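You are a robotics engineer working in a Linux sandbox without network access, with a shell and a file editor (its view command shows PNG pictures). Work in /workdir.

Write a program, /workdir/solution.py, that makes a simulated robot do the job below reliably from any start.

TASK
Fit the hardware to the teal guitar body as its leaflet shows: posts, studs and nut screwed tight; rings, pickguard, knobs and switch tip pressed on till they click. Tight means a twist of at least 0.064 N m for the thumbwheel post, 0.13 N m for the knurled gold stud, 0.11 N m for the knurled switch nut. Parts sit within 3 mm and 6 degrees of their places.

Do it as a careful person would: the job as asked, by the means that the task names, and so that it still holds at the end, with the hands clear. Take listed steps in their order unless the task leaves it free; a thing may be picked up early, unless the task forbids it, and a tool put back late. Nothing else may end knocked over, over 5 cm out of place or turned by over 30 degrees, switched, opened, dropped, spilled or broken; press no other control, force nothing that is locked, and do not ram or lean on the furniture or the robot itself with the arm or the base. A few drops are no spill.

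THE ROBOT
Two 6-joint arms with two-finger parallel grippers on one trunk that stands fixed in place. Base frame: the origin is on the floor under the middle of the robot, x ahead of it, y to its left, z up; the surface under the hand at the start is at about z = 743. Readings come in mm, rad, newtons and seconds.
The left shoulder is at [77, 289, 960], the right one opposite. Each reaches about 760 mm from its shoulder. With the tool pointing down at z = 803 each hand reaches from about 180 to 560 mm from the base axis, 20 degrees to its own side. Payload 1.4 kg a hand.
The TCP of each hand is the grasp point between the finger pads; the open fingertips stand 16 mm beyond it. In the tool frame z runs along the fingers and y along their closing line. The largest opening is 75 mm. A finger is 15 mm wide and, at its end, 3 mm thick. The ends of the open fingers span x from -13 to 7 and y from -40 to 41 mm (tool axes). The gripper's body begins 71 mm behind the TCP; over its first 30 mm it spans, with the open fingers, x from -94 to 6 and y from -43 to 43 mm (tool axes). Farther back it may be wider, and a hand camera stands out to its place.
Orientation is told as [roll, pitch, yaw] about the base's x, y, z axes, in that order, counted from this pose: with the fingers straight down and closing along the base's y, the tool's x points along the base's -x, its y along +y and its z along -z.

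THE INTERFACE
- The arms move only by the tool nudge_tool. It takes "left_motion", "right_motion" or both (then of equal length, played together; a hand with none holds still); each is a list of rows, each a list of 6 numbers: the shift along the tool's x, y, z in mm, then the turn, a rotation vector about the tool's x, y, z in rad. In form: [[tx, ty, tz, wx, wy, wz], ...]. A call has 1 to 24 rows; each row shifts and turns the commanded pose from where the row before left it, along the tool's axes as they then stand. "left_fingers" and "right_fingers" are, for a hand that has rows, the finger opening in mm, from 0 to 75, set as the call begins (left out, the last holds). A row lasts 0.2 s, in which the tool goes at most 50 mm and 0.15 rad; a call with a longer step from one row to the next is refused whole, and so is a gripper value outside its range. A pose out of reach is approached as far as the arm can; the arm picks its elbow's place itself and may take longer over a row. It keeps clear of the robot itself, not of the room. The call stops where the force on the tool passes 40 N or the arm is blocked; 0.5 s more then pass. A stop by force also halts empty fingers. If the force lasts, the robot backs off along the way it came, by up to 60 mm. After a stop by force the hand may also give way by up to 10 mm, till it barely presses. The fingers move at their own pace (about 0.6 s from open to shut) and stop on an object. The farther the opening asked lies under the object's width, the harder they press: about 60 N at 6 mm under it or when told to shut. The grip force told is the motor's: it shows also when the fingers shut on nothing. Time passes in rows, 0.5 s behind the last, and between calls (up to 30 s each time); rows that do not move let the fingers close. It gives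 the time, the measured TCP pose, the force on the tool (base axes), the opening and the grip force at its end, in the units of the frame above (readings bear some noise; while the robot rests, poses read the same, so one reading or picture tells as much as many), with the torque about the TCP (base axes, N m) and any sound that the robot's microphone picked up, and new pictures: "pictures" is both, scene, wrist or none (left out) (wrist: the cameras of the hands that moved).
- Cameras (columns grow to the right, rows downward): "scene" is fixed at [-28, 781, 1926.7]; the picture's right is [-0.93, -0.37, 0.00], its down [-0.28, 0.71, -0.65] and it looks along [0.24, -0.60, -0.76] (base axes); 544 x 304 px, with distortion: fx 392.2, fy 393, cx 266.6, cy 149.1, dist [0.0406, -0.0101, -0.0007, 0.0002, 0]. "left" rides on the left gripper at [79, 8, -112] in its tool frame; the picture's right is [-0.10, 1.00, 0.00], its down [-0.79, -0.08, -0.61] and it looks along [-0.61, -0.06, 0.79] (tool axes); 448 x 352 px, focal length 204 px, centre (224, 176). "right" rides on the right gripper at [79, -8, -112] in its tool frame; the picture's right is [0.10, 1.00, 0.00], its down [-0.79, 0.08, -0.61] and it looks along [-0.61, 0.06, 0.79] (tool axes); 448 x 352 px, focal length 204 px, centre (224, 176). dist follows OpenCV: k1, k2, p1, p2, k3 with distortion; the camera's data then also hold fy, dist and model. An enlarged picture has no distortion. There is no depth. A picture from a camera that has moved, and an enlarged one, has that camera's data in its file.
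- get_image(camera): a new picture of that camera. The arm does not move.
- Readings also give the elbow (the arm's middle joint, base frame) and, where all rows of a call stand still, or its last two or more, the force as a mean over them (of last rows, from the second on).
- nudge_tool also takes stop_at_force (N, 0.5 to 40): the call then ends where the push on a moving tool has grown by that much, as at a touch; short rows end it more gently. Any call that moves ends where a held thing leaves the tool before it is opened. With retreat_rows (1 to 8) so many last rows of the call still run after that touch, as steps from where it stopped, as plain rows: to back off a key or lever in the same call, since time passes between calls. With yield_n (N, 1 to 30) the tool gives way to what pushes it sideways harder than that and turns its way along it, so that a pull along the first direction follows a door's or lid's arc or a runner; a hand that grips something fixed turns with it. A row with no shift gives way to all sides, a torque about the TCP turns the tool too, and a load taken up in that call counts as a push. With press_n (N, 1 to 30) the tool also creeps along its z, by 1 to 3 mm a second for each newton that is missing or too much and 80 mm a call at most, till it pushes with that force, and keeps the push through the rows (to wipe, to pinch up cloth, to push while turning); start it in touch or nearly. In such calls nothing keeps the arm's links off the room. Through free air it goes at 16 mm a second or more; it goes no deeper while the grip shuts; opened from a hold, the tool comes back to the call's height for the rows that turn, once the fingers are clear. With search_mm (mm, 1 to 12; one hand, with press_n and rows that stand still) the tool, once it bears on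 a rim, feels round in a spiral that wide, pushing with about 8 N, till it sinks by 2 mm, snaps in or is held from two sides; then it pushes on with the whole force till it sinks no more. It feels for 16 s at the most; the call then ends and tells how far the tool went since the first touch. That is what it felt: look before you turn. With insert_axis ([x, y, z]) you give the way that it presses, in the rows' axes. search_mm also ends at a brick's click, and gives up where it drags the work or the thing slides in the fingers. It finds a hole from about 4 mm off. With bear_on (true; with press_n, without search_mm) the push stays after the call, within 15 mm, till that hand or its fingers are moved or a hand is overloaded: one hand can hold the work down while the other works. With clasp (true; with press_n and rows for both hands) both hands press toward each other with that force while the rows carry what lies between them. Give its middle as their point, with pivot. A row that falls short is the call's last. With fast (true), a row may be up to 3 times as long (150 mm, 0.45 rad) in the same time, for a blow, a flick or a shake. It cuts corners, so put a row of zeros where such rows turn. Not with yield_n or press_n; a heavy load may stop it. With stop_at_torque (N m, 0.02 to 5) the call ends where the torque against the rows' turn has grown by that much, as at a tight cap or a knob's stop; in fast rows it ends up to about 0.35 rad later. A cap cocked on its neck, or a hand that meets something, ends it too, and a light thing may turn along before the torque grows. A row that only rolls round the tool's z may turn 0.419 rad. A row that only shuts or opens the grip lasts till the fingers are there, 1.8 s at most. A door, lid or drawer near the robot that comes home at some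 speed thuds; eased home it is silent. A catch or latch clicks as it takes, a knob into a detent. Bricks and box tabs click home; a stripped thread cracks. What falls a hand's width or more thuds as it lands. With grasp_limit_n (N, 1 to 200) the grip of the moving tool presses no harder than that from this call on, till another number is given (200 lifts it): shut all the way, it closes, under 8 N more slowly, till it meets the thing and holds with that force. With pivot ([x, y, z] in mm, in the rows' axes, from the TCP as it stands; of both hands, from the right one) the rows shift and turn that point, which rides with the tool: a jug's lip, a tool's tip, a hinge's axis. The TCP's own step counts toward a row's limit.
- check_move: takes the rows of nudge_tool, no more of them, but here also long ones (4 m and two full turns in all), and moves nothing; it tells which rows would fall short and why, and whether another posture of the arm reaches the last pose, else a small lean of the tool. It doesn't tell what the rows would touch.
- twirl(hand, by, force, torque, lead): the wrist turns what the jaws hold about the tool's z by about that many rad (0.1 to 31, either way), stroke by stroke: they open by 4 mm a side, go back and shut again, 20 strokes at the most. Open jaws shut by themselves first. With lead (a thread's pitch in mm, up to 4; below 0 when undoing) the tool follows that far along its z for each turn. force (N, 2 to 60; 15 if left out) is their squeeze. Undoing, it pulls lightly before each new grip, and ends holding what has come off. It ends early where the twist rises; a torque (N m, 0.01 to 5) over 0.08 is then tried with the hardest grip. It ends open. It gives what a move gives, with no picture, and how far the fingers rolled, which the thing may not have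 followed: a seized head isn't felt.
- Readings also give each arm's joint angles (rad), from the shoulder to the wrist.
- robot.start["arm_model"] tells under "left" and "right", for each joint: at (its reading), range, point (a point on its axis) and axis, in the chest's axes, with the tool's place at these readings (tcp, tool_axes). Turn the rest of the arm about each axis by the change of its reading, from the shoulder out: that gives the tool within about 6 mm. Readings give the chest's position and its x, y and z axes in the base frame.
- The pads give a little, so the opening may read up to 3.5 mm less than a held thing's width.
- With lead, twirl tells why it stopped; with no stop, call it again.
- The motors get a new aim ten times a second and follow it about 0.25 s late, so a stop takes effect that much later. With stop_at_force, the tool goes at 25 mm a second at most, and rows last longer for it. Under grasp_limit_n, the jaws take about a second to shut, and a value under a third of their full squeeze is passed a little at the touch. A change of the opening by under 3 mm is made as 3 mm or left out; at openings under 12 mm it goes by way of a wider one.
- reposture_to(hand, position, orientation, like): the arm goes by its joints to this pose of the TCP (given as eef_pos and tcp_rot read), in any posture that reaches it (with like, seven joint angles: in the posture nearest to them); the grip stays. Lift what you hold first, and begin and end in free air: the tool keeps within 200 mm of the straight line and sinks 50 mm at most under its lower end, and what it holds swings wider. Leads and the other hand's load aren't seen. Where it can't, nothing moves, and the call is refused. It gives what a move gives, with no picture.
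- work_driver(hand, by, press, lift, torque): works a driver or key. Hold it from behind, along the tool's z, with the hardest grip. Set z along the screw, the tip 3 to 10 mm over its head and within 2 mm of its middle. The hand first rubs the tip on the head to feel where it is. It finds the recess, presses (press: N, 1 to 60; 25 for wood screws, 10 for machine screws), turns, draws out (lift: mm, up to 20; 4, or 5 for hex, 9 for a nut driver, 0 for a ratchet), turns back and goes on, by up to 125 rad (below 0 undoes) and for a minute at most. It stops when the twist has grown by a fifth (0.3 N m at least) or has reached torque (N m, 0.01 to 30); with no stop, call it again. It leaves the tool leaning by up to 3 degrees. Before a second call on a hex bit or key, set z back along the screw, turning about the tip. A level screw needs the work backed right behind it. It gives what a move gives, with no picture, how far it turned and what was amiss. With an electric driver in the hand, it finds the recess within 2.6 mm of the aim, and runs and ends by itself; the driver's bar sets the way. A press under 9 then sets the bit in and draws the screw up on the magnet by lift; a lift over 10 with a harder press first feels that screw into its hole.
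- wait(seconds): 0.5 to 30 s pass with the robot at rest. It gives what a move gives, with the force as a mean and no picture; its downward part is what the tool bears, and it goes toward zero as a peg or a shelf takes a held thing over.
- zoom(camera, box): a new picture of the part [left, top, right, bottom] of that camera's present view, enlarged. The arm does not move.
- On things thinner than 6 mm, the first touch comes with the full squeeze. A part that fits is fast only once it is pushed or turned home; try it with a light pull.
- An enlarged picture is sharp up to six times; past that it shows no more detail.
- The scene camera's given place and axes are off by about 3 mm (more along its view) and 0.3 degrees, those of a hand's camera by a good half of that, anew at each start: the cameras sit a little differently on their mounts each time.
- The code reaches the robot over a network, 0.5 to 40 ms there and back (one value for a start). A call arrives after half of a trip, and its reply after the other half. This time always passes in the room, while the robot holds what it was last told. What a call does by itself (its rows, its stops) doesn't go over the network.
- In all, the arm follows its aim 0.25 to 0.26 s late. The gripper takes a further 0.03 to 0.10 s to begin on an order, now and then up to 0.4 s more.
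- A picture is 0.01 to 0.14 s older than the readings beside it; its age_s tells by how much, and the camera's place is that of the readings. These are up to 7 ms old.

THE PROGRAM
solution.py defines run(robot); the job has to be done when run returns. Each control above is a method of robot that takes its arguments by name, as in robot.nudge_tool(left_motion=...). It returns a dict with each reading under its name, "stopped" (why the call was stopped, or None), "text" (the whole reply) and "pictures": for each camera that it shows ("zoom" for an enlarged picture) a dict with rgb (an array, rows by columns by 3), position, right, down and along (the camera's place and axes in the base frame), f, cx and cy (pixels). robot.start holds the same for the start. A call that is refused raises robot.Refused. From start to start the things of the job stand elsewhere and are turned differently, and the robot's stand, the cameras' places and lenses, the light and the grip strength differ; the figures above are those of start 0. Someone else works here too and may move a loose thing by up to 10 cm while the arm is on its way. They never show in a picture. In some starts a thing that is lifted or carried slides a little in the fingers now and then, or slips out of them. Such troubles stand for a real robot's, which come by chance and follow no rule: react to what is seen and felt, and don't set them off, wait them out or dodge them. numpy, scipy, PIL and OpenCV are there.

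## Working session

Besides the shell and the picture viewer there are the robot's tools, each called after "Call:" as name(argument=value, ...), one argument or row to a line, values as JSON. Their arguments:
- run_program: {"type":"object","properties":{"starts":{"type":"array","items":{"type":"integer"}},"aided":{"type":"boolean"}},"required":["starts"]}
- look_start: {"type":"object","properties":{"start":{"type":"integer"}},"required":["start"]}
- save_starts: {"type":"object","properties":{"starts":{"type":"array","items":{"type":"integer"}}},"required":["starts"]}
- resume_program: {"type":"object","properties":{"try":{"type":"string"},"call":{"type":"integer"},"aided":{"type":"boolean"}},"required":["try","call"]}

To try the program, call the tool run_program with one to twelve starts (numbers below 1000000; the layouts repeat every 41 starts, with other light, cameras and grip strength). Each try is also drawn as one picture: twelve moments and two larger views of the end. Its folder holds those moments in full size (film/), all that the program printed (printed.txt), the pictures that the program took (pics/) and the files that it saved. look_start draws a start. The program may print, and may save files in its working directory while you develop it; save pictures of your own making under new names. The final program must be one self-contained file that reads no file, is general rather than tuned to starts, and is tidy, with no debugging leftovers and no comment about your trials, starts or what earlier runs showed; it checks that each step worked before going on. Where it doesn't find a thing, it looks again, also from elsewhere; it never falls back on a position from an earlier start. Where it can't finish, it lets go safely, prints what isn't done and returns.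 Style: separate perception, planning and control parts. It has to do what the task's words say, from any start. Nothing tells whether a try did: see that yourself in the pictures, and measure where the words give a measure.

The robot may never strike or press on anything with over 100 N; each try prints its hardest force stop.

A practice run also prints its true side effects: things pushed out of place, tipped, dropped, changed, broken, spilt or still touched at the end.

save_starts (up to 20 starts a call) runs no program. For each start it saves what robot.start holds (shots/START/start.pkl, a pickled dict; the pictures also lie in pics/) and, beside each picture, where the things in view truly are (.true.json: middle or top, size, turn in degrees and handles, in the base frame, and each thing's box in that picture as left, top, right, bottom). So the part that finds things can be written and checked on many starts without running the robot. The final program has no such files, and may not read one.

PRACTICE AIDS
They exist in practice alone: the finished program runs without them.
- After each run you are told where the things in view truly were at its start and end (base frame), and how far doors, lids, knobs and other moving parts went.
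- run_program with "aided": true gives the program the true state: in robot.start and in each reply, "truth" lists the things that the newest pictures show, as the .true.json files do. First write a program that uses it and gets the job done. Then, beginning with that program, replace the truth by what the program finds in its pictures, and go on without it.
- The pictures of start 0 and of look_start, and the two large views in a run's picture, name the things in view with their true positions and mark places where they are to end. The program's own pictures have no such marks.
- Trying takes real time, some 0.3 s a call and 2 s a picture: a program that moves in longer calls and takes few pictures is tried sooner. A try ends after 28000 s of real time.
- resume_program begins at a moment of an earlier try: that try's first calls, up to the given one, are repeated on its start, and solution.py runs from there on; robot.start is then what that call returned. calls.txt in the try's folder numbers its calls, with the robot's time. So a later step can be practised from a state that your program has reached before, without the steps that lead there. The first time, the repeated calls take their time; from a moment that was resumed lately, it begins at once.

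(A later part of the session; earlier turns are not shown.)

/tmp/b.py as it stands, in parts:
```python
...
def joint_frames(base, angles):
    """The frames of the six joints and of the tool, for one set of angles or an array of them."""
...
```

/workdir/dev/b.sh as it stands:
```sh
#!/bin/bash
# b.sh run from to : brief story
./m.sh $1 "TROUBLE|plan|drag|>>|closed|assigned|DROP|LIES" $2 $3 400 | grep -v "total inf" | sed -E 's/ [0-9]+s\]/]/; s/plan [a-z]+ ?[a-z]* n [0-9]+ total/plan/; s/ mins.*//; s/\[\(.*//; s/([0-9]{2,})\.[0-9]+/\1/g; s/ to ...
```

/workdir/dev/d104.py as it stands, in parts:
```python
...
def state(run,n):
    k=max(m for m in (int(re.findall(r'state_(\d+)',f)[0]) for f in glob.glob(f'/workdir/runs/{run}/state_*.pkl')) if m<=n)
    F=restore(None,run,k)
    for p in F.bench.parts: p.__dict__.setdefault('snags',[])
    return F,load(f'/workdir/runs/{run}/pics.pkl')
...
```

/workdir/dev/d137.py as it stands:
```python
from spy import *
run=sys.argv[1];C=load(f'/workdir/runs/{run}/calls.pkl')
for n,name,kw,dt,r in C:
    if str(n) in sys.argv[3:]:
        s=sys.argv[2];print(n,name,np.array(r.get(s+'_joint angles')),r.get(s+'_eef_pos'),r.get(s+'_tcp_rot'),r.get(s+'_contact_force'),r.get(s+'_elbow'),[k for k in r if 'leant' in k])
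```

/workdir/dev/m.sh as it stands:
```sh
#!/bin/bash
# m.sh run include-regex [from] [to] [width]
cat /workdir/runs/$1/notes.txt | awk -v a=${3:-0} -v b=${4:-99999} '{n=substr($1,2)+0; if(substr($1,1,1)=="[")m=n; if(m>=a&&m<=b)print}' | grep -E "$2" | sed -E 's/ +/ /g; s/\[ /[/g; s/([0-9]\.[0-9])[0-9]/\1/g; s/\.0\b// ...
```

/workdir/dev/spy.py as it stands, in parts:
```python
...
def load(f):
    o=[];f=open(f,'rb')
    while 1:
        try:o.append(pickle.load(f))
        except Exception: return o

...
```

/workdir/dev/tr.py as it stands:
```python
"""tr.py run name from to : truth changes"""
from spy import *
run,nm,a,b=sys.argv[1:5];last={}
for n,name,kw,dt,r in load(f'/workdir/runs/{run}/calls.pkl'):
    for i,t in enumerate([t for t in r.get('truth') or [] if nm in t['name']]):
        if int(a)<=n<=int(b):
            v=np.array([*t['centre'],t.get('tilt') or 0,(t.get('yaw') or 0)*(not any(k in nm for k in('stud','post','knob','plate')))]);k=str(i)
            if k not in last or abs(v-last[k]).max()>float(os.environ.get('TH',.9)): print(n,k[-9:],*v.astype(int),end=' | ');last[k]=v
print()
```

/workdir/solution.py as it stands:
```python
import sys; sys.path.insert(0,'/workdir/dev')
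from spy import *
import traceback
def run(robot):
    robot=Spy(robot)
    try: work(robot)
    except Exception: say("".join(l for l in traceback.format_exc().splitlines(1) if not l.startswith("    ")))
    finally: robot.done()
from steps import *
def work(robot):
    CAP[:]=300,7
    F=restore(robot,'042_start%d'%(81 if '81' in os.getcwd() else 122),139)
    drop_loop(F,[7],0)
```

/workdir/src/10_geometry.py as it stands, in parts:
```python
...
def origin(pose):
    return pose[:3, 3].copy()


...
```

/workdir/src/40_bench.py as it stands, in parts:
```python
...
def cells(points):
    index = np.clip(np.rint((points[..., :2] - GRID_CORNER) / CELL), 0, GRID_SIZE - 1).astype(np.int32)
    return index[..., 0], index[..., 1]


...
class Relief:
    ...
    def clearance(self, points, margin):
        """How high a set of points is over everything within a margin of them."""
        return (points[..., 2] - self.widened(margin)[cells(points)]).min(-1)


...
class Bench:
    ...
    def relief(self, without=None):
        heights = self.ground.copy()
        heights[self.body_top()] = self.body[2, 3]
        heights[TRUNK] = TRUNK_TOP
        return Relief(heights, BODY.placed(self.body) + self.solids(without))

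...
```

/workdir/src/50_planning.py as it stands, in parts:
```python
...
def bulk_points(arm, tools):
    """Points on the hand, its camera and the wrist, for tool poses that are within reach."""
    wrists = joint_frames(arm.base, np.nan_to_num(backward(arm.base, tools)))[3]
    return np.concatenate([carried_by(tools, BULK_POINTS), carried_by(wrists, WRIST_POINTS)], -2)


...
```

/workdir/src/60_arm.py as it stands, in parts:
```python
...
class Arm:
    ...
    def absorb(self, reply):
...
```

Call:
resume_program(
  try="042_start81",
  call=139,
  aided=true,
)

```text
start 81: the program ran to its end; ended at 284 s after 161 calls; force stops 0; side effects: eg pickup silver is still touched; picture: runs/043_start81/film.png
truly, at the start (base frame, mm): cream humbucker middle [380.0, -571.0, 751.0], turned -46.0 degrees; silver humbucker middle [762.0, -498.0, 751.0], turned 20.0 degrees; black humbucker middle [411.0, -470.0, 751.0], turned -67.0 degrees; saddle bridge middle [625.0, 197.0, 746.0], turned -161.0 degrees; gold tailpiece middle [712.0, 187.0, 747.0], turned 20.0 degrees; round switch plate middle [596.0, -552.0, 749.0], turned 10.0 degrees; thumbwheel post middle [659.0, 278.0, 755.0], turned 83.0 degrees; thumbwheel post middle [380.0, 238.0, 755.0], turned -61.0 degrees; knurled gold stud middle [541.0, 297.0, 753.0], turned -22.0 degrees; knurled gold stud middle [338.0, 209.0, 753.0], turned -142.0 degrees; pickup ring middle [528.0, -414.0, 744.0], turned -94.0 degrees; pickup ring middle [537.0, -487.0, 744.0], turned -88.0 degrees; pickup ring middle [554.0, -591.0, 744.0], turned 142.0 degrees; cream pickguard middle [636.0, -465.0, 755.0], turned -90.0 degrees; amber volume knob middle [484.0, 385.0, 748.0], turned 120.0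 degrees; amber volume knob middle [453.0, 186.0, 748.0], turned -93.0 degrees
truly, at the end (base frame, mm): cream humbucker middle [380.0, -571.0, 751.0], turned -46.0 degrees; silver humbucker middle [742.0, -478.0, 752.0], turned 67.0 degrees; black humbucker middle [411.0, -470.0, 751.0], turned -67.0 degrees; saddle bridge middle [625.0, 197.0, 746.0], turned -161.0 degrees; gold tailpiece middle [712.0, 187.0, 747.0], turned 20.0 degrees; round switch plate middle [596.0, -552.0, 749.0], turned 10.0 degrees; thumbwheel post middle [659.0, 278.0, 755.0], turned 83.0 degrees; thumbwheel post middle [380.0, 238.0, 755.0], turned -61.0 degrees; knurled gold stud middle [541.0, 297.0, 753.0], turned -22.0 degrees; knurled gold stud middle [338.0, 209.0, 753.0], turned -142.0 degrees; pickup ring middle [528.0, -414.0, 744.0], turned -94.0 degrees; pickup ring middle [537.0, -487.0, 744.0], turned -88.0 degrees; pickup ring middle [554.0, -591.0, 744.0], turned 142.0 degrees; cream pickguard middle [636.0, -465.0, 755.0], turned -90.0 degrees; amber volume knob middle [484.0, 385.0, 748.0], turned 120.0 degrees; amber volume knob middle [453.0, 186.0, 748.0], turned -93.0 degrees
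Trying again: the silver humbucker is not where it was.
Trying again: the silver humbucker cannot be put there as it is held.
```

```bash
cd /workdir/dev; ./b.sh 043_start81 0 9999 170 | head -c 4500; TH=2 python tr.py 043_start81 "silver" 140 360 2>&1 | head -c 1200; tail -n 1 ../runs/043_start81/notes.txt
```

```text
[142] drag silver humbucker 4.6 [-23 -11 0. ] tilt 1 side -0.8 [38 33 16]
[148] dragged [4.3 -0.8 -2.9] [-22. -7.7 -1.5]
[161] assigned silver humbucker 0.8 [762 -505 751] 0
[164] drag silver humbucker 5 [-23 -11 0. ] tilt 0.9 side -0.8 [35 28 16]
[170] dragged [4.4 0.3 -1.3] [-22 -7.9 -0.1]
[183] assigned silver humbucker 0.8 [760 -514 750] 0
[186] drag silver humbucker 4.6 [-23 -10 0. ] tilt 0.9 side -0.8 [37 19 16]
[192] dragged [3.2 0.8 -2.1] [-23 -7.5 -1]
[205] assigned silver humbucker 0.8 [751 -519 752] 0
[205] drag silver humbucker 4 [-42 -18 0. ] tilt 0.9 side 0.5 [26 14 19]
[205] plan 23 pick 11 put 6.2 right w 44 tilt 0.9 0.9 side -0 0 lean 0 0 from [751 -519 740] to [362. -414. 740]
[208] drag silver humbucker 4.1 [-42 -18 0. ] tilt 0.9 side 0.5 [26 15 19 ]
[208] plan 23 pick 11 put 6.2 right w 44 tilt 0.9 0.9 side -0 0 lean 0 0 from [751 -518 741] to [362. -414. 740]
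[218] TROUBLE the silver humbucker is not where it was 
[234] assigned silver humbucker 0.7 [757 -523 747] 0
[237] drag silver humbucker 4.9 [-23 -10 0. ] tilt 0.9 side -0.7 [34 11 16]
[243] dragged [3.9 -0.3 -1.2] [-23 -8.3 0.1]
[256] assigned silver humbucker 0.7 [747 -528. 752] 0
[259] drag silver humbucker 4 [-35 55 0. ] tilt 0.9 side -0.5 [-19 -4.5 19 ]
[265] dragged [5.7 -3.2 -1.3] [-32 50 8.1]
[278] assigned silver humbucker 0.8 [741 -484 751] 0
[281] plan 18 pick 7.6 put 5.5 right w 44 tilt 0.8 0.8 side -0 0 lean 0 0 from [739 -483 740] to [362. -414. 740]
[297] closed 36 20 50 [0.1 -0.1 0.1]
[299] TROUBLE the silver humbucker cannot be put there as it is held 
 File "/workdir/src/50_planning.py", line 314, in handiest
140 0 762 -499 751 0 19 | 148 0 758 -505 751 0 27 | 170 0 753 -514 751 0 38 | 192 0 748 -521 751 0 51 | 243 0 743 -528 751 0 64 | 265 0 736 -486 751 0 48 | 297 0 749 -480 752 0 67 | 298 0 742 -478 752 2 67 | 
[301 284s] real 131 cpu 23 {'nudge_tool': (62, 76), 'reposture_to': (19, 8), 'zoom': (73, 23), 'get_image': (7, 2)}
```

```bash
cd /workdir; cat src/40_bench.py | head -c 20000
```

```text
# =====================================================================================================
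# PERCEPTION 4: what lies where on the bench, and how high things stand there
# =====================================================================================================

CELL, GRID_CORNER, GRID_SIZE = 2.0, np.array([-60.0, -860.0]), np.array([500, 880])
GRID = GRID_CORNER + CELL * np.dstack(np.meshgrid(*map(np.arange, GRID_SIZE), indexing="ij"))
BLOCK_HEIGHT, CLUTTER_HEIGHT, TALL = 13.5, 28.0, 600.0
STAND_SLOPE = 2.0     # the leaflets' stands, behind the body and to its left, lean back
MAT = oblong(470, 340, x=-38)
TRUNK, TRUNK_TOP = (GRID[..., 0] < 166) & (np.abs(GRID[..., 1]) < 460), 860.0


def cells(points):
    index = np.clip(np.rint((points[..., :2] - GRID_CORNER) / CELL), 0, GRID_SIZE - 1).astype(np.int32)
    return index[..., 0], index[..., 1]


def disc(radius):
    return cv2.getStructuringElement(cv2.MORPH_ELLIPSE, (2 * round(radius / CELL) + 1,) * 2)


def laid_on(pose, outline):
    return apply(pose, np.c_[outline, np.zeros(len(outline))])


def footprint(outline):
    return cv2.fillPoly(np.zeros(GRID_SIZE, np.uint8), [np.stack(cells(outline)[::-1], 1)], 1) > 0


def grown(mask, radius):
    return cv2.distanceTransform(np.uint8(~mask), cv2.DIST_L2, 5) * CELL <= radius


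def shrunk(mask, radius):
    return ~grown(~mask, radius)


def squared_off(mask):
    """Each patch filled out to its least rectangle, since a part that lies against a thing hides some of it."""
    outlines = cv2.findContours(np.uint8(mask), cv2.RETR_EXTERNAL, cv2.CHAIN_APPROX_SIMPLE)[0]
    filled = np.uint8(mask)
    for outline in outlines:
        cv2.fillConvexPoly(filled, np.int32(cv2.boxPoints(cv2.minAreaRect(outline)).round()), 1)
    return filled > 0


class Relief:
    """Heights on the grid."""

    def __init__(self, heights, solids=()):
        heights = np.float32(heights).copy()
        for solid in solids:
            corners = np.stack(cells(solid.corners)[::-1], 1)
            low, high = corners.min(0), corners.max(0) + 1
            window = heights[low[1]:high[1], low[0]:high[0]]
            top = cv2.fillConvexPoly(np.zeros_like(window), cv2.convexHull(corners - low), solid.corners[:, 2].max())
            np.maximum(window, top, out=window)
        self.maps = {0: heights}

    def widened(self, margin):
        if margin not in self.maps:
            self.maps[margin] = cv2.dilate(self.maps[0], disc(margin))
        return self.maps[margin]

    def clearance(self, points, margin):
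        """How high a set of points is over everything within a margin of them."""
        return (points[..., 2] - self.widened(margin)[cells(points)]).min(-1)


class Part:
    """One piece of hardware. It has no pose while it is not known where it is, and a seat once it is fitted."""

    def __init__(self, kind, pose=None):
        self.kind, self.pose, self.seat = kind, pose, None
        self.fast = False    # clicked on or in its thread: not to be pulled at
        self.touched = False
        self.lost_at = None
        self.misses = []     # the grasps that have failed on it as it lies
        self.snags = []      # the directions in which it would not slide

    @property
    def middle(self):
        return apply(self.pose, self.kind.shape.middle)

    @property
    def leeway(self):
        """How far (mm) it may seem to be from its seat; one that is fast can only seem so."""
        return 4.0 if self.fast else 2.7

    @property
    def corners(self):
        return apply(self.pose, self.kind.shape.corners)

    @property
    def solids(self):
        return [] if self.pose is None else self.kind.shape.placed(self.pose)

    def lose(self):
        if self.pose is not None:
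            self.pose, self.lost_at = None, self.middle

    def surprise(self, find):
        """How unlikely a find is to be this part, which stays near once it is known, and upright till it is touched."""
        if self.touched:
            return np.interp(length((find.middle - self.lost_at)[:2]), (110, 260), (0, 0.12))
        return 0.12 * (self.kind.squat and lean(find.pose) > 0.8)


def overlap(a, b):
    """Whether two parts or finds cannot both be where they seem to be."""
    small, large = sorted((a, b), key=lambda thing: thing.kind.shape.radius)
    if large.kind is RING and small.kind.shape.radius < 25:
        return False
    outline = cv2.convexHull(np.float32(apply(large.pose, large.kind.shape.corners)[:, :2]))[:, 0]
    return inside(outline, small.middle) > -2


def assign(parts, finds, doubts, least):
    """Give parts the poses of the finds that suit them best, taken all together."""
    def merit(find):
        refuted = sum(kind is find.kind and length((place - find.middle)[:2]) < 8 + kind.shape.radius / 2 for kind, place in doubts)
        return find.merit - 0.08 * refuted - min((part.surprise(find) for part in parts if part.kind is find.kind), default=0)

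    places = []
    for find in sorted(finds, key=lambda f: -merit(f) - 0.003 * f.kind.shape.radius):
        place = next((place for place in places if overlap(place[0], find)), None)
        if place is None:
            places.append([find])
        elif find.kind.shape.radius > 0.6 * place[0].kind.shape.radius:
            place.append(find)
    options = [[[find for find in place if find.kind is part.kind] for place in places] for part in parts]
    scores = np.array([[sum(w * merit(find) for w, find in zip((1, 0.1), fitting)) for fitting in row] for row in options])
    for row, column in zip(*linear_sum_assignment(np.maximum(scores.reshape(len(parts), -1), least), maximize=True)):
        if scores[row, column] > least:
            parts[row].pose = options[row][column][0].pose
            say('  assigned', parts[row].kind.name, scores[row, column], parts[row].middle, lean(parts[row].pose))  #D


class Bench:
    """All that is known of the workplace."""

    def __init__(self, body):
        self.body, self.table = body, body[2, 3] - BODY_HEIGHT
        self.parts = [Part(kind) for kind, _ in STEPS]
        self.doubts = []    # kinds, and places where they were thought to be and then not seen
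        self.green, self.rack = np.zeros(GRID_SIZE, bool), []
        self.ground = np.full(GRID_SIZE, self.table + CLUTTER_HEIGHT)
        self.remodel()

    @property
    def missing(self):
        return [part for part in self.parts if part.pose is None]

    def solids(self, without=None):
        return [solid for part in self.parts if part is not without for solid in part.solids]

    def around(self, part, place, radius=70):
        """The solids near a place, other than a part's own."""
        solids = self.solids(part) + BODY.placed(self.body) + [slab.moved(self.body) for slab in BODY_SLABS]
        return [solid for solid in solids if length(solid.middle - place) < radius + solid.radius]

    def beside(self, part):
        """The solids near a part that rise above its foot."""
        foot = part.corners[:, 2].min()
        return [s for s in self.around(part, part.middle, part.kind.shape.radius + 12) if s.corners[:, 2].max() > foot + 2.5]

    def body_top(self):
        return footprint(laid_on(self.body, body_rim()))

    def level_at(self, place):
        """The height of the body's top or, beside it, of the table."""
        x, y, _ = apply(inverse(self.body), place)
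        return self.body[2, 3] if inside(BODY_RIM, (x, y)) > 0 else self.table

    def move_body(self, pose):
        """Correct the body's pose, and with it that of all that is on the body."""
        for part in self.parts:
            if part.pose is not None and self.level_at(part.middle) > self.table:
                part.pose = pose @ inverse(self.body) @ part.pose
        self.body = pose

    def set_seat(self, part, seat):
        part.seat, part.pose = seat, part.pose if seat is None else self.body @ seat
        self.remodel()

    def remodel(self):
        """A fitted part that is fast is a landmark on the body; one with some play only hides what is behind it."""
        self.guitar = Shape().add(BODY, np.eye(4))
        for part in self.parts:
            if part.seat is not None and part.fast:
                self.guitar.add(part.kind.shape, part.seat)
            elif part.seat is not None:
                self.guitar.solids += part.kind.shape.placed(part.seat)

    def take_stock(self, pictures, least=0.46, on_body=False, fallen=None):
        """Look for the missing parts: first standing as they should, then lying any way; a fallen one may even lean."""
        top = self.body_top()
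        areas = [(self.table, ~top & (GRID[..., 0] > 150) & (GRID[..., 0] < 830))] + [(self.body[2, 3], top)] * on_body
        finds = []
        for toppled, enough in ((False, 0.72), (True, least)):
            kinds = list(dict.fromkeys(part.kind for part in self.missing))
            if not kinds:
                return
            for picture, (level, area) in product(pictures, areas):
                finds += search(kinds, copy(picture), level, lambda at, area=area: area[cells(at)], self.solids(), toppled)
            for picture in pictures:
                if toppled and fallen in self.missing and fallen.kind.folds:
                    place = np.r_[fallen.lost_at[:2], self.table + 35]
                    finds += search_tumbled(fallen.kind, copy(picture), place, self.solids())
            for picture, host, kind in product(pictures, self.parts, kinds):
                if host.kind is PICKGUARD and host.pose is not None and kind.shape.radius < 25 and picture.shows(host.middle):
                    finds += [find for find in [search_on(host, kind, copy(picture))] if overlap(find, host)]
            assign(self.missing, [find for find in finds if self.is_news(find)], self.doubts, enough)

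    def is_news(self, find):
        """Whether a find is more than another view of a part that is known."""
        for part in self.parts:
            if part.pose is not None and (overlap(find, part) or (part.seat is not None and length(find.middle - part.middle) < 20)):
                size, foot = find.kind.shape.radius / part.kind.shape.radius, apply(find.pose, find.kind.shape.corners)[:, 2].min()
                stands_on = size < 0.5 and abs(foot - part.corners[:, 2].max()) < 1
                stands_out = size > 2 or (size < 0.5 and find.middle[2] > part.middle[2] + 4)
                if not (stands_on or (stands_out and find.merit > 0.63)):
                    return False
        return True

    def chart(self, pictures):
        """Work out the heights of everything but the guitar and its parts, from where the table is not bare."""
        points, covered = np.dstack([GRID, np.full(GRID_SIZE, self.table)]), np.zeros(GRID_SIZE, bool)
        for picture in pictures:
            pixels = np.clip(picture.project(points), -1e4, 1e4) / 4
            seen = picture.shows(points) & (sample(picture.clear, pixels) > 0.5)
            green = sample(np.float32(Palette(picture)(picture.pyramid[2])[..., GREEN]), pixels) > 0.3
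            self.green |= seen & green
            covered |= seen & ~green & (sample(picture.clear_of(self.solids()), pixels) > 0.5)
        self.rack = self.rack or find_rack(self.body, pictures, self.solids())
        known = Relief(np.full(GRID_SIZE, self.table), self.rack)
        bare = grown(shrunk(self.green, 4), 4) | footprint(laid_on(self.body, MAT)) | (known.widened(8) > self.table + 1)
        tall = grown(shrunk(~bare, 48), 64) & ~bare & (Relief(np.zeros(GRID_SIZE), self.solids()).widened(2) == 0)
        near, far = cells(np.array([[150, 0], [340, 0]]))[0]
        table_begins = near + (~tall[near:far]).argmax(0)
        before_table = (np.arange(GRID_SIZE[0])[:, None] < table_begins) & (~tall[near:far]).any(0)
        things = grown(shrunk(covered & ~bare & ~tall, 3), 3)
        things |= squared_off(things) & ~bare
        _, labels, boxes, _ = cv2.connectedComponentsWithStats(np.uint8(grown(things, 10)))
        heights = np.where(boxes[:, 2:4].max(1) * CELL > 160, BLOCK_HEIGHT, CLUTTER_HEIGHT)[labels]
        set_back = GRID[..., 0] - np.maximum.accumulate(np.where(tall, -TALL, GRID[..., 0]))
        leaning = np.where(GRID[..., 1] > self.body[1, 3] - 250, np.minimum(CLUTTER_HEIGHT + STAND_SLOPE * set_back, TALL), TALL)
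        self.ground = known.widened(0) + np.select([before_table, tall, things], [0, leaning, heights], 0)

    def relief(self, without=None):
        heights = self.ground.copy()
        heights[self.body_top()] = self.body[2, 3]
        heights[TRUNK] = TRUNK_TOP
        return Relief(heights, BODY.placed(self.body) + self.solids(without))

    def free_spots(self, part):
        """Places, some way apart, on the table or the body's top where a part can be put down with room round it."""
        heights = self.relief(part).widened(0)
        top = self.body_top() & ~footprint(laid_on(self.body, oblong(330, 96, x=5)))
        table = shrunk(grown(shrunk(self.green, 4), 34), 30)    # with the places that parts hid
        flat = (table & (heights < self.table + 0.5)) | (shrunk(top, 4) & (heights < self.body[2, 3] + 0.5))
        room = cv2.distanceTransform(np.uint8(flat), cv2.DIST_L2, 5) * CELL - part.kind.shape.radius
        room = np.where((GRID[..., 0] < 620) & (np.abs(GRID[..., 1]) < 620), np.minimum(room, 30), 0)
        spots = []
        while room.max() > 6:
            cell = np.unravel_index(room.argmax(), room.shape)
            spots.append(np.r_[GRID[cell], heights[cell]])
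            cv2.circle(room, (int(cell[1]), int(cell[0])), int(55 / CELL), 0, -1)
        return spots
```

```bash
cd /workdir/dev; grep -l "leant" ../runs/*/notes.txt; grep -h -B3 -A1 "leant" ../runs/04[12]*/notes.txt | cut -c1-230 | head -c 2500; grep -h -B6 "passed its limit" ../runs/041_start33/notes.txt | cut -c1-200 | head -c 1500
```

```text
../runs/021_start10/notes.txt
../runs/041_start38/notes.txt
[1196 1321s]    settle 1 [-0.87 -0.46 -0.99  0.24  0.02  0.51] 0.57
[1197 1321s]   part sup 0.92 hue 0.98 merit 0.92 moved [-0.09  0.22 -0.09] lean 0.31 z 745.86
[1197 1321s]  take 7.0 [-0.94 -0.64 -1.2 ] [ 1.5 -0.6 -0.2]
[1198 1322s]    >> nudge_tool {'the right forearm leant on something, up to 11 N': ''}
[1198 1322s]    settle 0 [-1.28 -8.87 -9.64 -0.15 -0.21 -0.83] 13.89
[1199 1323s]    >> nudge_tool {'the right forearm leant on something, up to 7 N': ''}
[1199 1323s]    settle 1 [-2.62 -8.24 -5.58 -0.11 -0.16 -0.8 ] 9.64
[1200 1324s]    >> nudge_tool {'the right forearm leant on something, up to 7 N': ''}
[1200 1324s]    settle 2 [-3.09 -7.66 -1.37  0.25  0.26 -0.71] 6.58
[1201 1324s]    settle 3 [-3.02 -7.69 -0.4   0.28  0.33 -0.73] 6.38
[1202 1325s]    >> nudge_tool {'the right forearm leant on something, up to 4 N': ''}
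[1202 1325s]    settle 4 [-2.99 -7.82 -0.21  0.2   0.4  -0.7 ] 6.45
[1204 1326s]   part sup 0.58 hue 1.0 merit 0.57 moved [ 0.33 -2.87  2.39] lean 0.33 z 748.26
[1204 1326s]  take 0 [ -2.79 -10.57   2.11] [1.7 2.5 0.5]
[1204 1326s]    settle 0 [ -2.79 -10.57   2.11   0.04  -1.08  -1.12] 8.83
[1205 1326s]    >> nudge_tool {'the right forearm leant on something, up to 7 N': ''}
[1205 1326s]    settle 1 [ -0.14 -12.91  -1.69  -0.86  -1.82  -1.37] 10.2
[1206 1327s]    >> nudge_tool {'the right forearm leant on something, up to 5 N': ''}
[1206 1327s]    settle 2 [ -1.49 -11.71  -1.17  -0.55  -1.52  -1.38] 9.23
[1207 1328s]    >> nudge_tool {'the right forearm leant on something, up to 5 N': ''}
[1207 1328s]    settle 3 [ -1.35 -11.69  -1.07  -0.55  -1.54  -1.37] 9.18
[1208 1329s]    >> nudge_tool {'the right forearm leant on something, up to 5 N': ''}
[1208 1329s]    settle 4 [ -1.23 -11.75  -1.11  -0.57  -1.57  -1.37] 9.22
[1209 1329s]    >> nudge_tool {'the right forearm leant on something, up to 4 N': ''}
[1210 1329s]   part sup 0.85 hue 1.0 merit 0.85 moved [-0.51  0.56 -2.25] lean 0.29 z 746.0
[1210 1329s]  take 0 [ -1.05 -11.41  -3.12] [0.6 3.9 0.6]
[1210 1329s]    settle 0 [ -1.05 -11.41  -3.12   0.53   4.32   0.51] 9.83
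[1211 1330s]    >> nudge_tool {'stopped': 'stopped in row 1 (right hand): the arm was blocked (hand on something outside); the commanded pose is now the measured one', 'the right forearm leant on something, up to 11 N': '', 'stopp
[1211 1330s] TROUBLE the right arm: stopped in row 1 (right hand): the arm was blocked (hand on something outside); the commanded pose is now the measured one [('fit_part', 117), ('set_i[1328 1575s] drag pickup ring 0.59 [-53.73 -38.33   0.  ] tilt 0.78 side 0.01 [-0.01 24.98  6.15]
[1331 1581s]   attitude [(0.0, 0.97, 224), (0.0, 0.97, 225)]
[1331 1581s]   part sup 0.97 hue 1.0 merit 0.97 moved [ 1.04  0.72 -0.88] lean 0.01 z 740.26
[1331 1581s] drag pickup ring 1.85 [-53.68 -38.4    0.  ] tilt 0.78 side 0.0 [-0.   19.    5.45]
[1335 1586s]   attitude [(0.0, 0.96, 204), (0.0, 0.96, 204)]
[1335 1586s]   part sup 0.96 hue 1.0 merit 0.96 moved [-0.15  0.56 -1.41] lean 0.01 z 738.84
[1336 1588s]    >> nudge_tool {'stopped': 'stopped in row 6 (right hand): the force on the tool passed its limit at 40 N (the readings are from after the stop); the commanded pose is now the measured 
[1336 1588s] TROUBLE the right arm: stopped in row 6 (right hand): the force on the tool passed its limit at 40 N (the readings are from after the stop); the commanded pose is now the measured one [('
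```

```bash
cd /workdir/dev; cat > d143.py <<'E'
from d104 import *
run='041_start38';F,P=state(run,1197);b=F.bench;arm=F.robot.right;R=b.relief()
for n,name,kw,dt,r in load(f'/workdir/runs/{run}/calls.pkl'):
    if n in(1196,1198,1200,1208):
        arm.absorb(r);B=bulk_points(arm,arm.tool);i=B[:,1].argmin();print(n,arm.motors,origin(arm.tool),B[i],i-len(BULK_POINTS),[round(float(R.clearance(B,m))) for m in (0,4,12,24,36)],[origin(f).round() for f in joint_frames(arm.base,arm.angles)[2:5]])
for run in sorted(glob.glob('/workdir/runs/041*')):
    b=state(run.split('/')[-1],300)[0].bench
    print(run[-2:],int(b.body[1,3]),[int(GRID[0,(b.ground[cells(np.array([x,0]))[0]]<900).argmax(),1]) for x in (160,220,280,340,400,460,520,580,640,700)])
E
python d143.py 2>&1 | head -c 3500;  ./b.sh 041_start38 1100 1300 | head -c 1500; python d137.py 041_start33 right 1333 1334 1336 1337
```

```text
1196 [-0.43  0.95  1.28  1.04  0.05  0.73] [ 408.93 -494.16  773.46] [ 541.55 -568.12  953.  ] 0 [-450, -450, -472, -518, -518] [array([ 272., -402., 1112.]), array([ 479., -502., 1008.]), array([ 470., -497.,  935.])]
1198 [-0.44  0.98  1.25  1.1   0.11  0.77] [ 408.98 -486.49  773.87] [ 543.46 -570.06  948.61] 0 [-454, -466, -475, -521, -521] [array([ 275., -404., 1108.]), array([ 483., -504., 1007.]), array([ 471., -498.,  934.])]
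1200 [-0.43  0.99  1.26  1.06  0.1   0.77] [ 410.99 -487.78  766.28] [ 543.68 -570.17  942.93] 0 [-460, -474, -482, -529, -529] [array([ 276., -404., 1105.]), array([ 483., -504., 1000.]), array([ 471., -499.,  927.])]
1208 [-0.44  0.99  1.25  1.08  0.11  0.78] [ 408.92 -486.71  768.04] [ 543.13 -570.56  942.84] 0 [-460, -473, -481, -527, -527] [array([ 276., -405., 1105.]), array([ 483., -505., 1001.]), array([ 471., -499.,  928.])]
31 -274 [-752, -752, -750, -750, -750, -750, -750, -746, -748, -750]
32 -289 [-764, -764, -764, -764, -766, -766, -764, -766, -768, -770]
33 -111 [-592, -592, -592, -588, -588, -584, -584, -580, -580, -576]
34 -190 [-664, -664, -664, -662, -666, -666, -670, -672, -674, -676]
35 -233 [-708, -708, -708, -708, -710, -710, -710, -712, -712, -712]
36 -87 [-558, -558, -558, -558, -558, -560, -562, -566, -566, -568]
37 -90 [-560, -560, -560, -560, -562, -564, -566, -568, -570, -572]
38 -84 [-556, -556, -556, -556, -556, -558, -560, -562, -564, -564]
39 -172 [-652, -652, -652, -650, -652, -650, -650, -646, -646, -644]
40 -170 [-648, -648, -648, -648, -646, -646, -618, -644, -644, -644]
68 -189 [-662, -662, -660, -662, -656, -664, -668, -670, -672, -674]
71 -78 [-552, -552, -552, -550, -552, -550, -550, -550, -550, -550]
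[1110] assigned pickup ring 0.9 [708 -341 745] 0
[1113] plan 16 pick 5.8 put 5.1 right w 10 tilt 0.7 0.7 side -0 0 lean 0 0 from [707 -339 741] to [450. -336. 739]
[1123] closed 8.4 5.5 16 [-2.2 -0 0]
[1137] plan 0.7 pick 0 put 0.7 right w 46 tilt 0 0 side -0 0 lean 0 0 from [450 -336 739] to [422 -83 784]
[1142] closed 44 21 52 [-0.6 0.2 0.9]
[1175] >> nudge_tool {'heard': 'snap'}
[1190] plan 0.9 pick 0.4 put 0.3 right w 34 tilt -0.3 -0.3 side 0 0 lean 0 0 from [409 -492 746] to [354. -452. 739]
[1198] >> nudge_tool {'the right forearm leant on something, up to N': ''}
[1199] >> nudge_tool {'the right forearm leant on something, up to N': ''}
[1200] >> nudge_tool {'the right forearm leant on something, up to N': ''}
[1202] >> nudge_tool {'the right forearm leant on something, up to N': ''}
[1205] >> nudge_tool {'the right forearm leant on something, up to N': ''}
[1206] >> nudge_tool {'the right forearm leant on something, up to N': ''}
[1207] >> nudge_tool {'the right forearm leant on something, up to N': ''}
[1208] >> nudge_tool {'the right forearm leant on something, up to N': ''}
[1209] >> nudge_tool {'the right forearm leant on something, up to N': ''}
[1211] >> nudge_tool {'stopped': 'stopped in row 1 (right hand): the arm was blocked (hand on something outside); the commanded pose is
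[1211] TROUBLE the right arm: stopped in row 1 (right hand): the arm was blocked (hand on something outside); the commanded pose is now
[1213] >> nudge_tool {'the right forearm leant on s1333 nudge_tool [-0.12  1.41  0.    0.49  0.5   1.6  -0.01] [717.1, -382.0, 773.5] [-0.044, -0.744, -0.096] [-0.6, 1.1, 0.2] [339.0, -331.8, 1001.9] []
1334 reposture_to [-0.12  1.41  0.    0.5   0.49  1.6  -0.01] [716.2, -381.8, 771.8] [-0.044, -0.742, -0.096] [0.3, 0.3, 0.7] [339.1, -332.1, 1004.2] []
1336 nudge_tool [-0.11  1.43  0.    0.53  0.45  1.61 -0.01] [716.0, -377.8, 753.6] [-0.05, -0.74, -0.089] [3.4, -0.2, 0.0] [339.8, -330.3, 997.2] []
1337 nudge_tool [-0.11  1.43  0.    0.52  0.45  1.61 -0.01] [716.1, -377.9, 753.7] [-0.049, -0.74, -0.091] [2.2, -0.3, -0.9] [339.8, -330.3, 997.2] []
```

```bash
cd /workdir; cp -r src src_bak_ctx13; cp dev/full.txt solution.py; df -h . | tail -n 1; du -sh runs
```

```text
/dev/vda        252G   31G   51G  38% /
29G	runs
```

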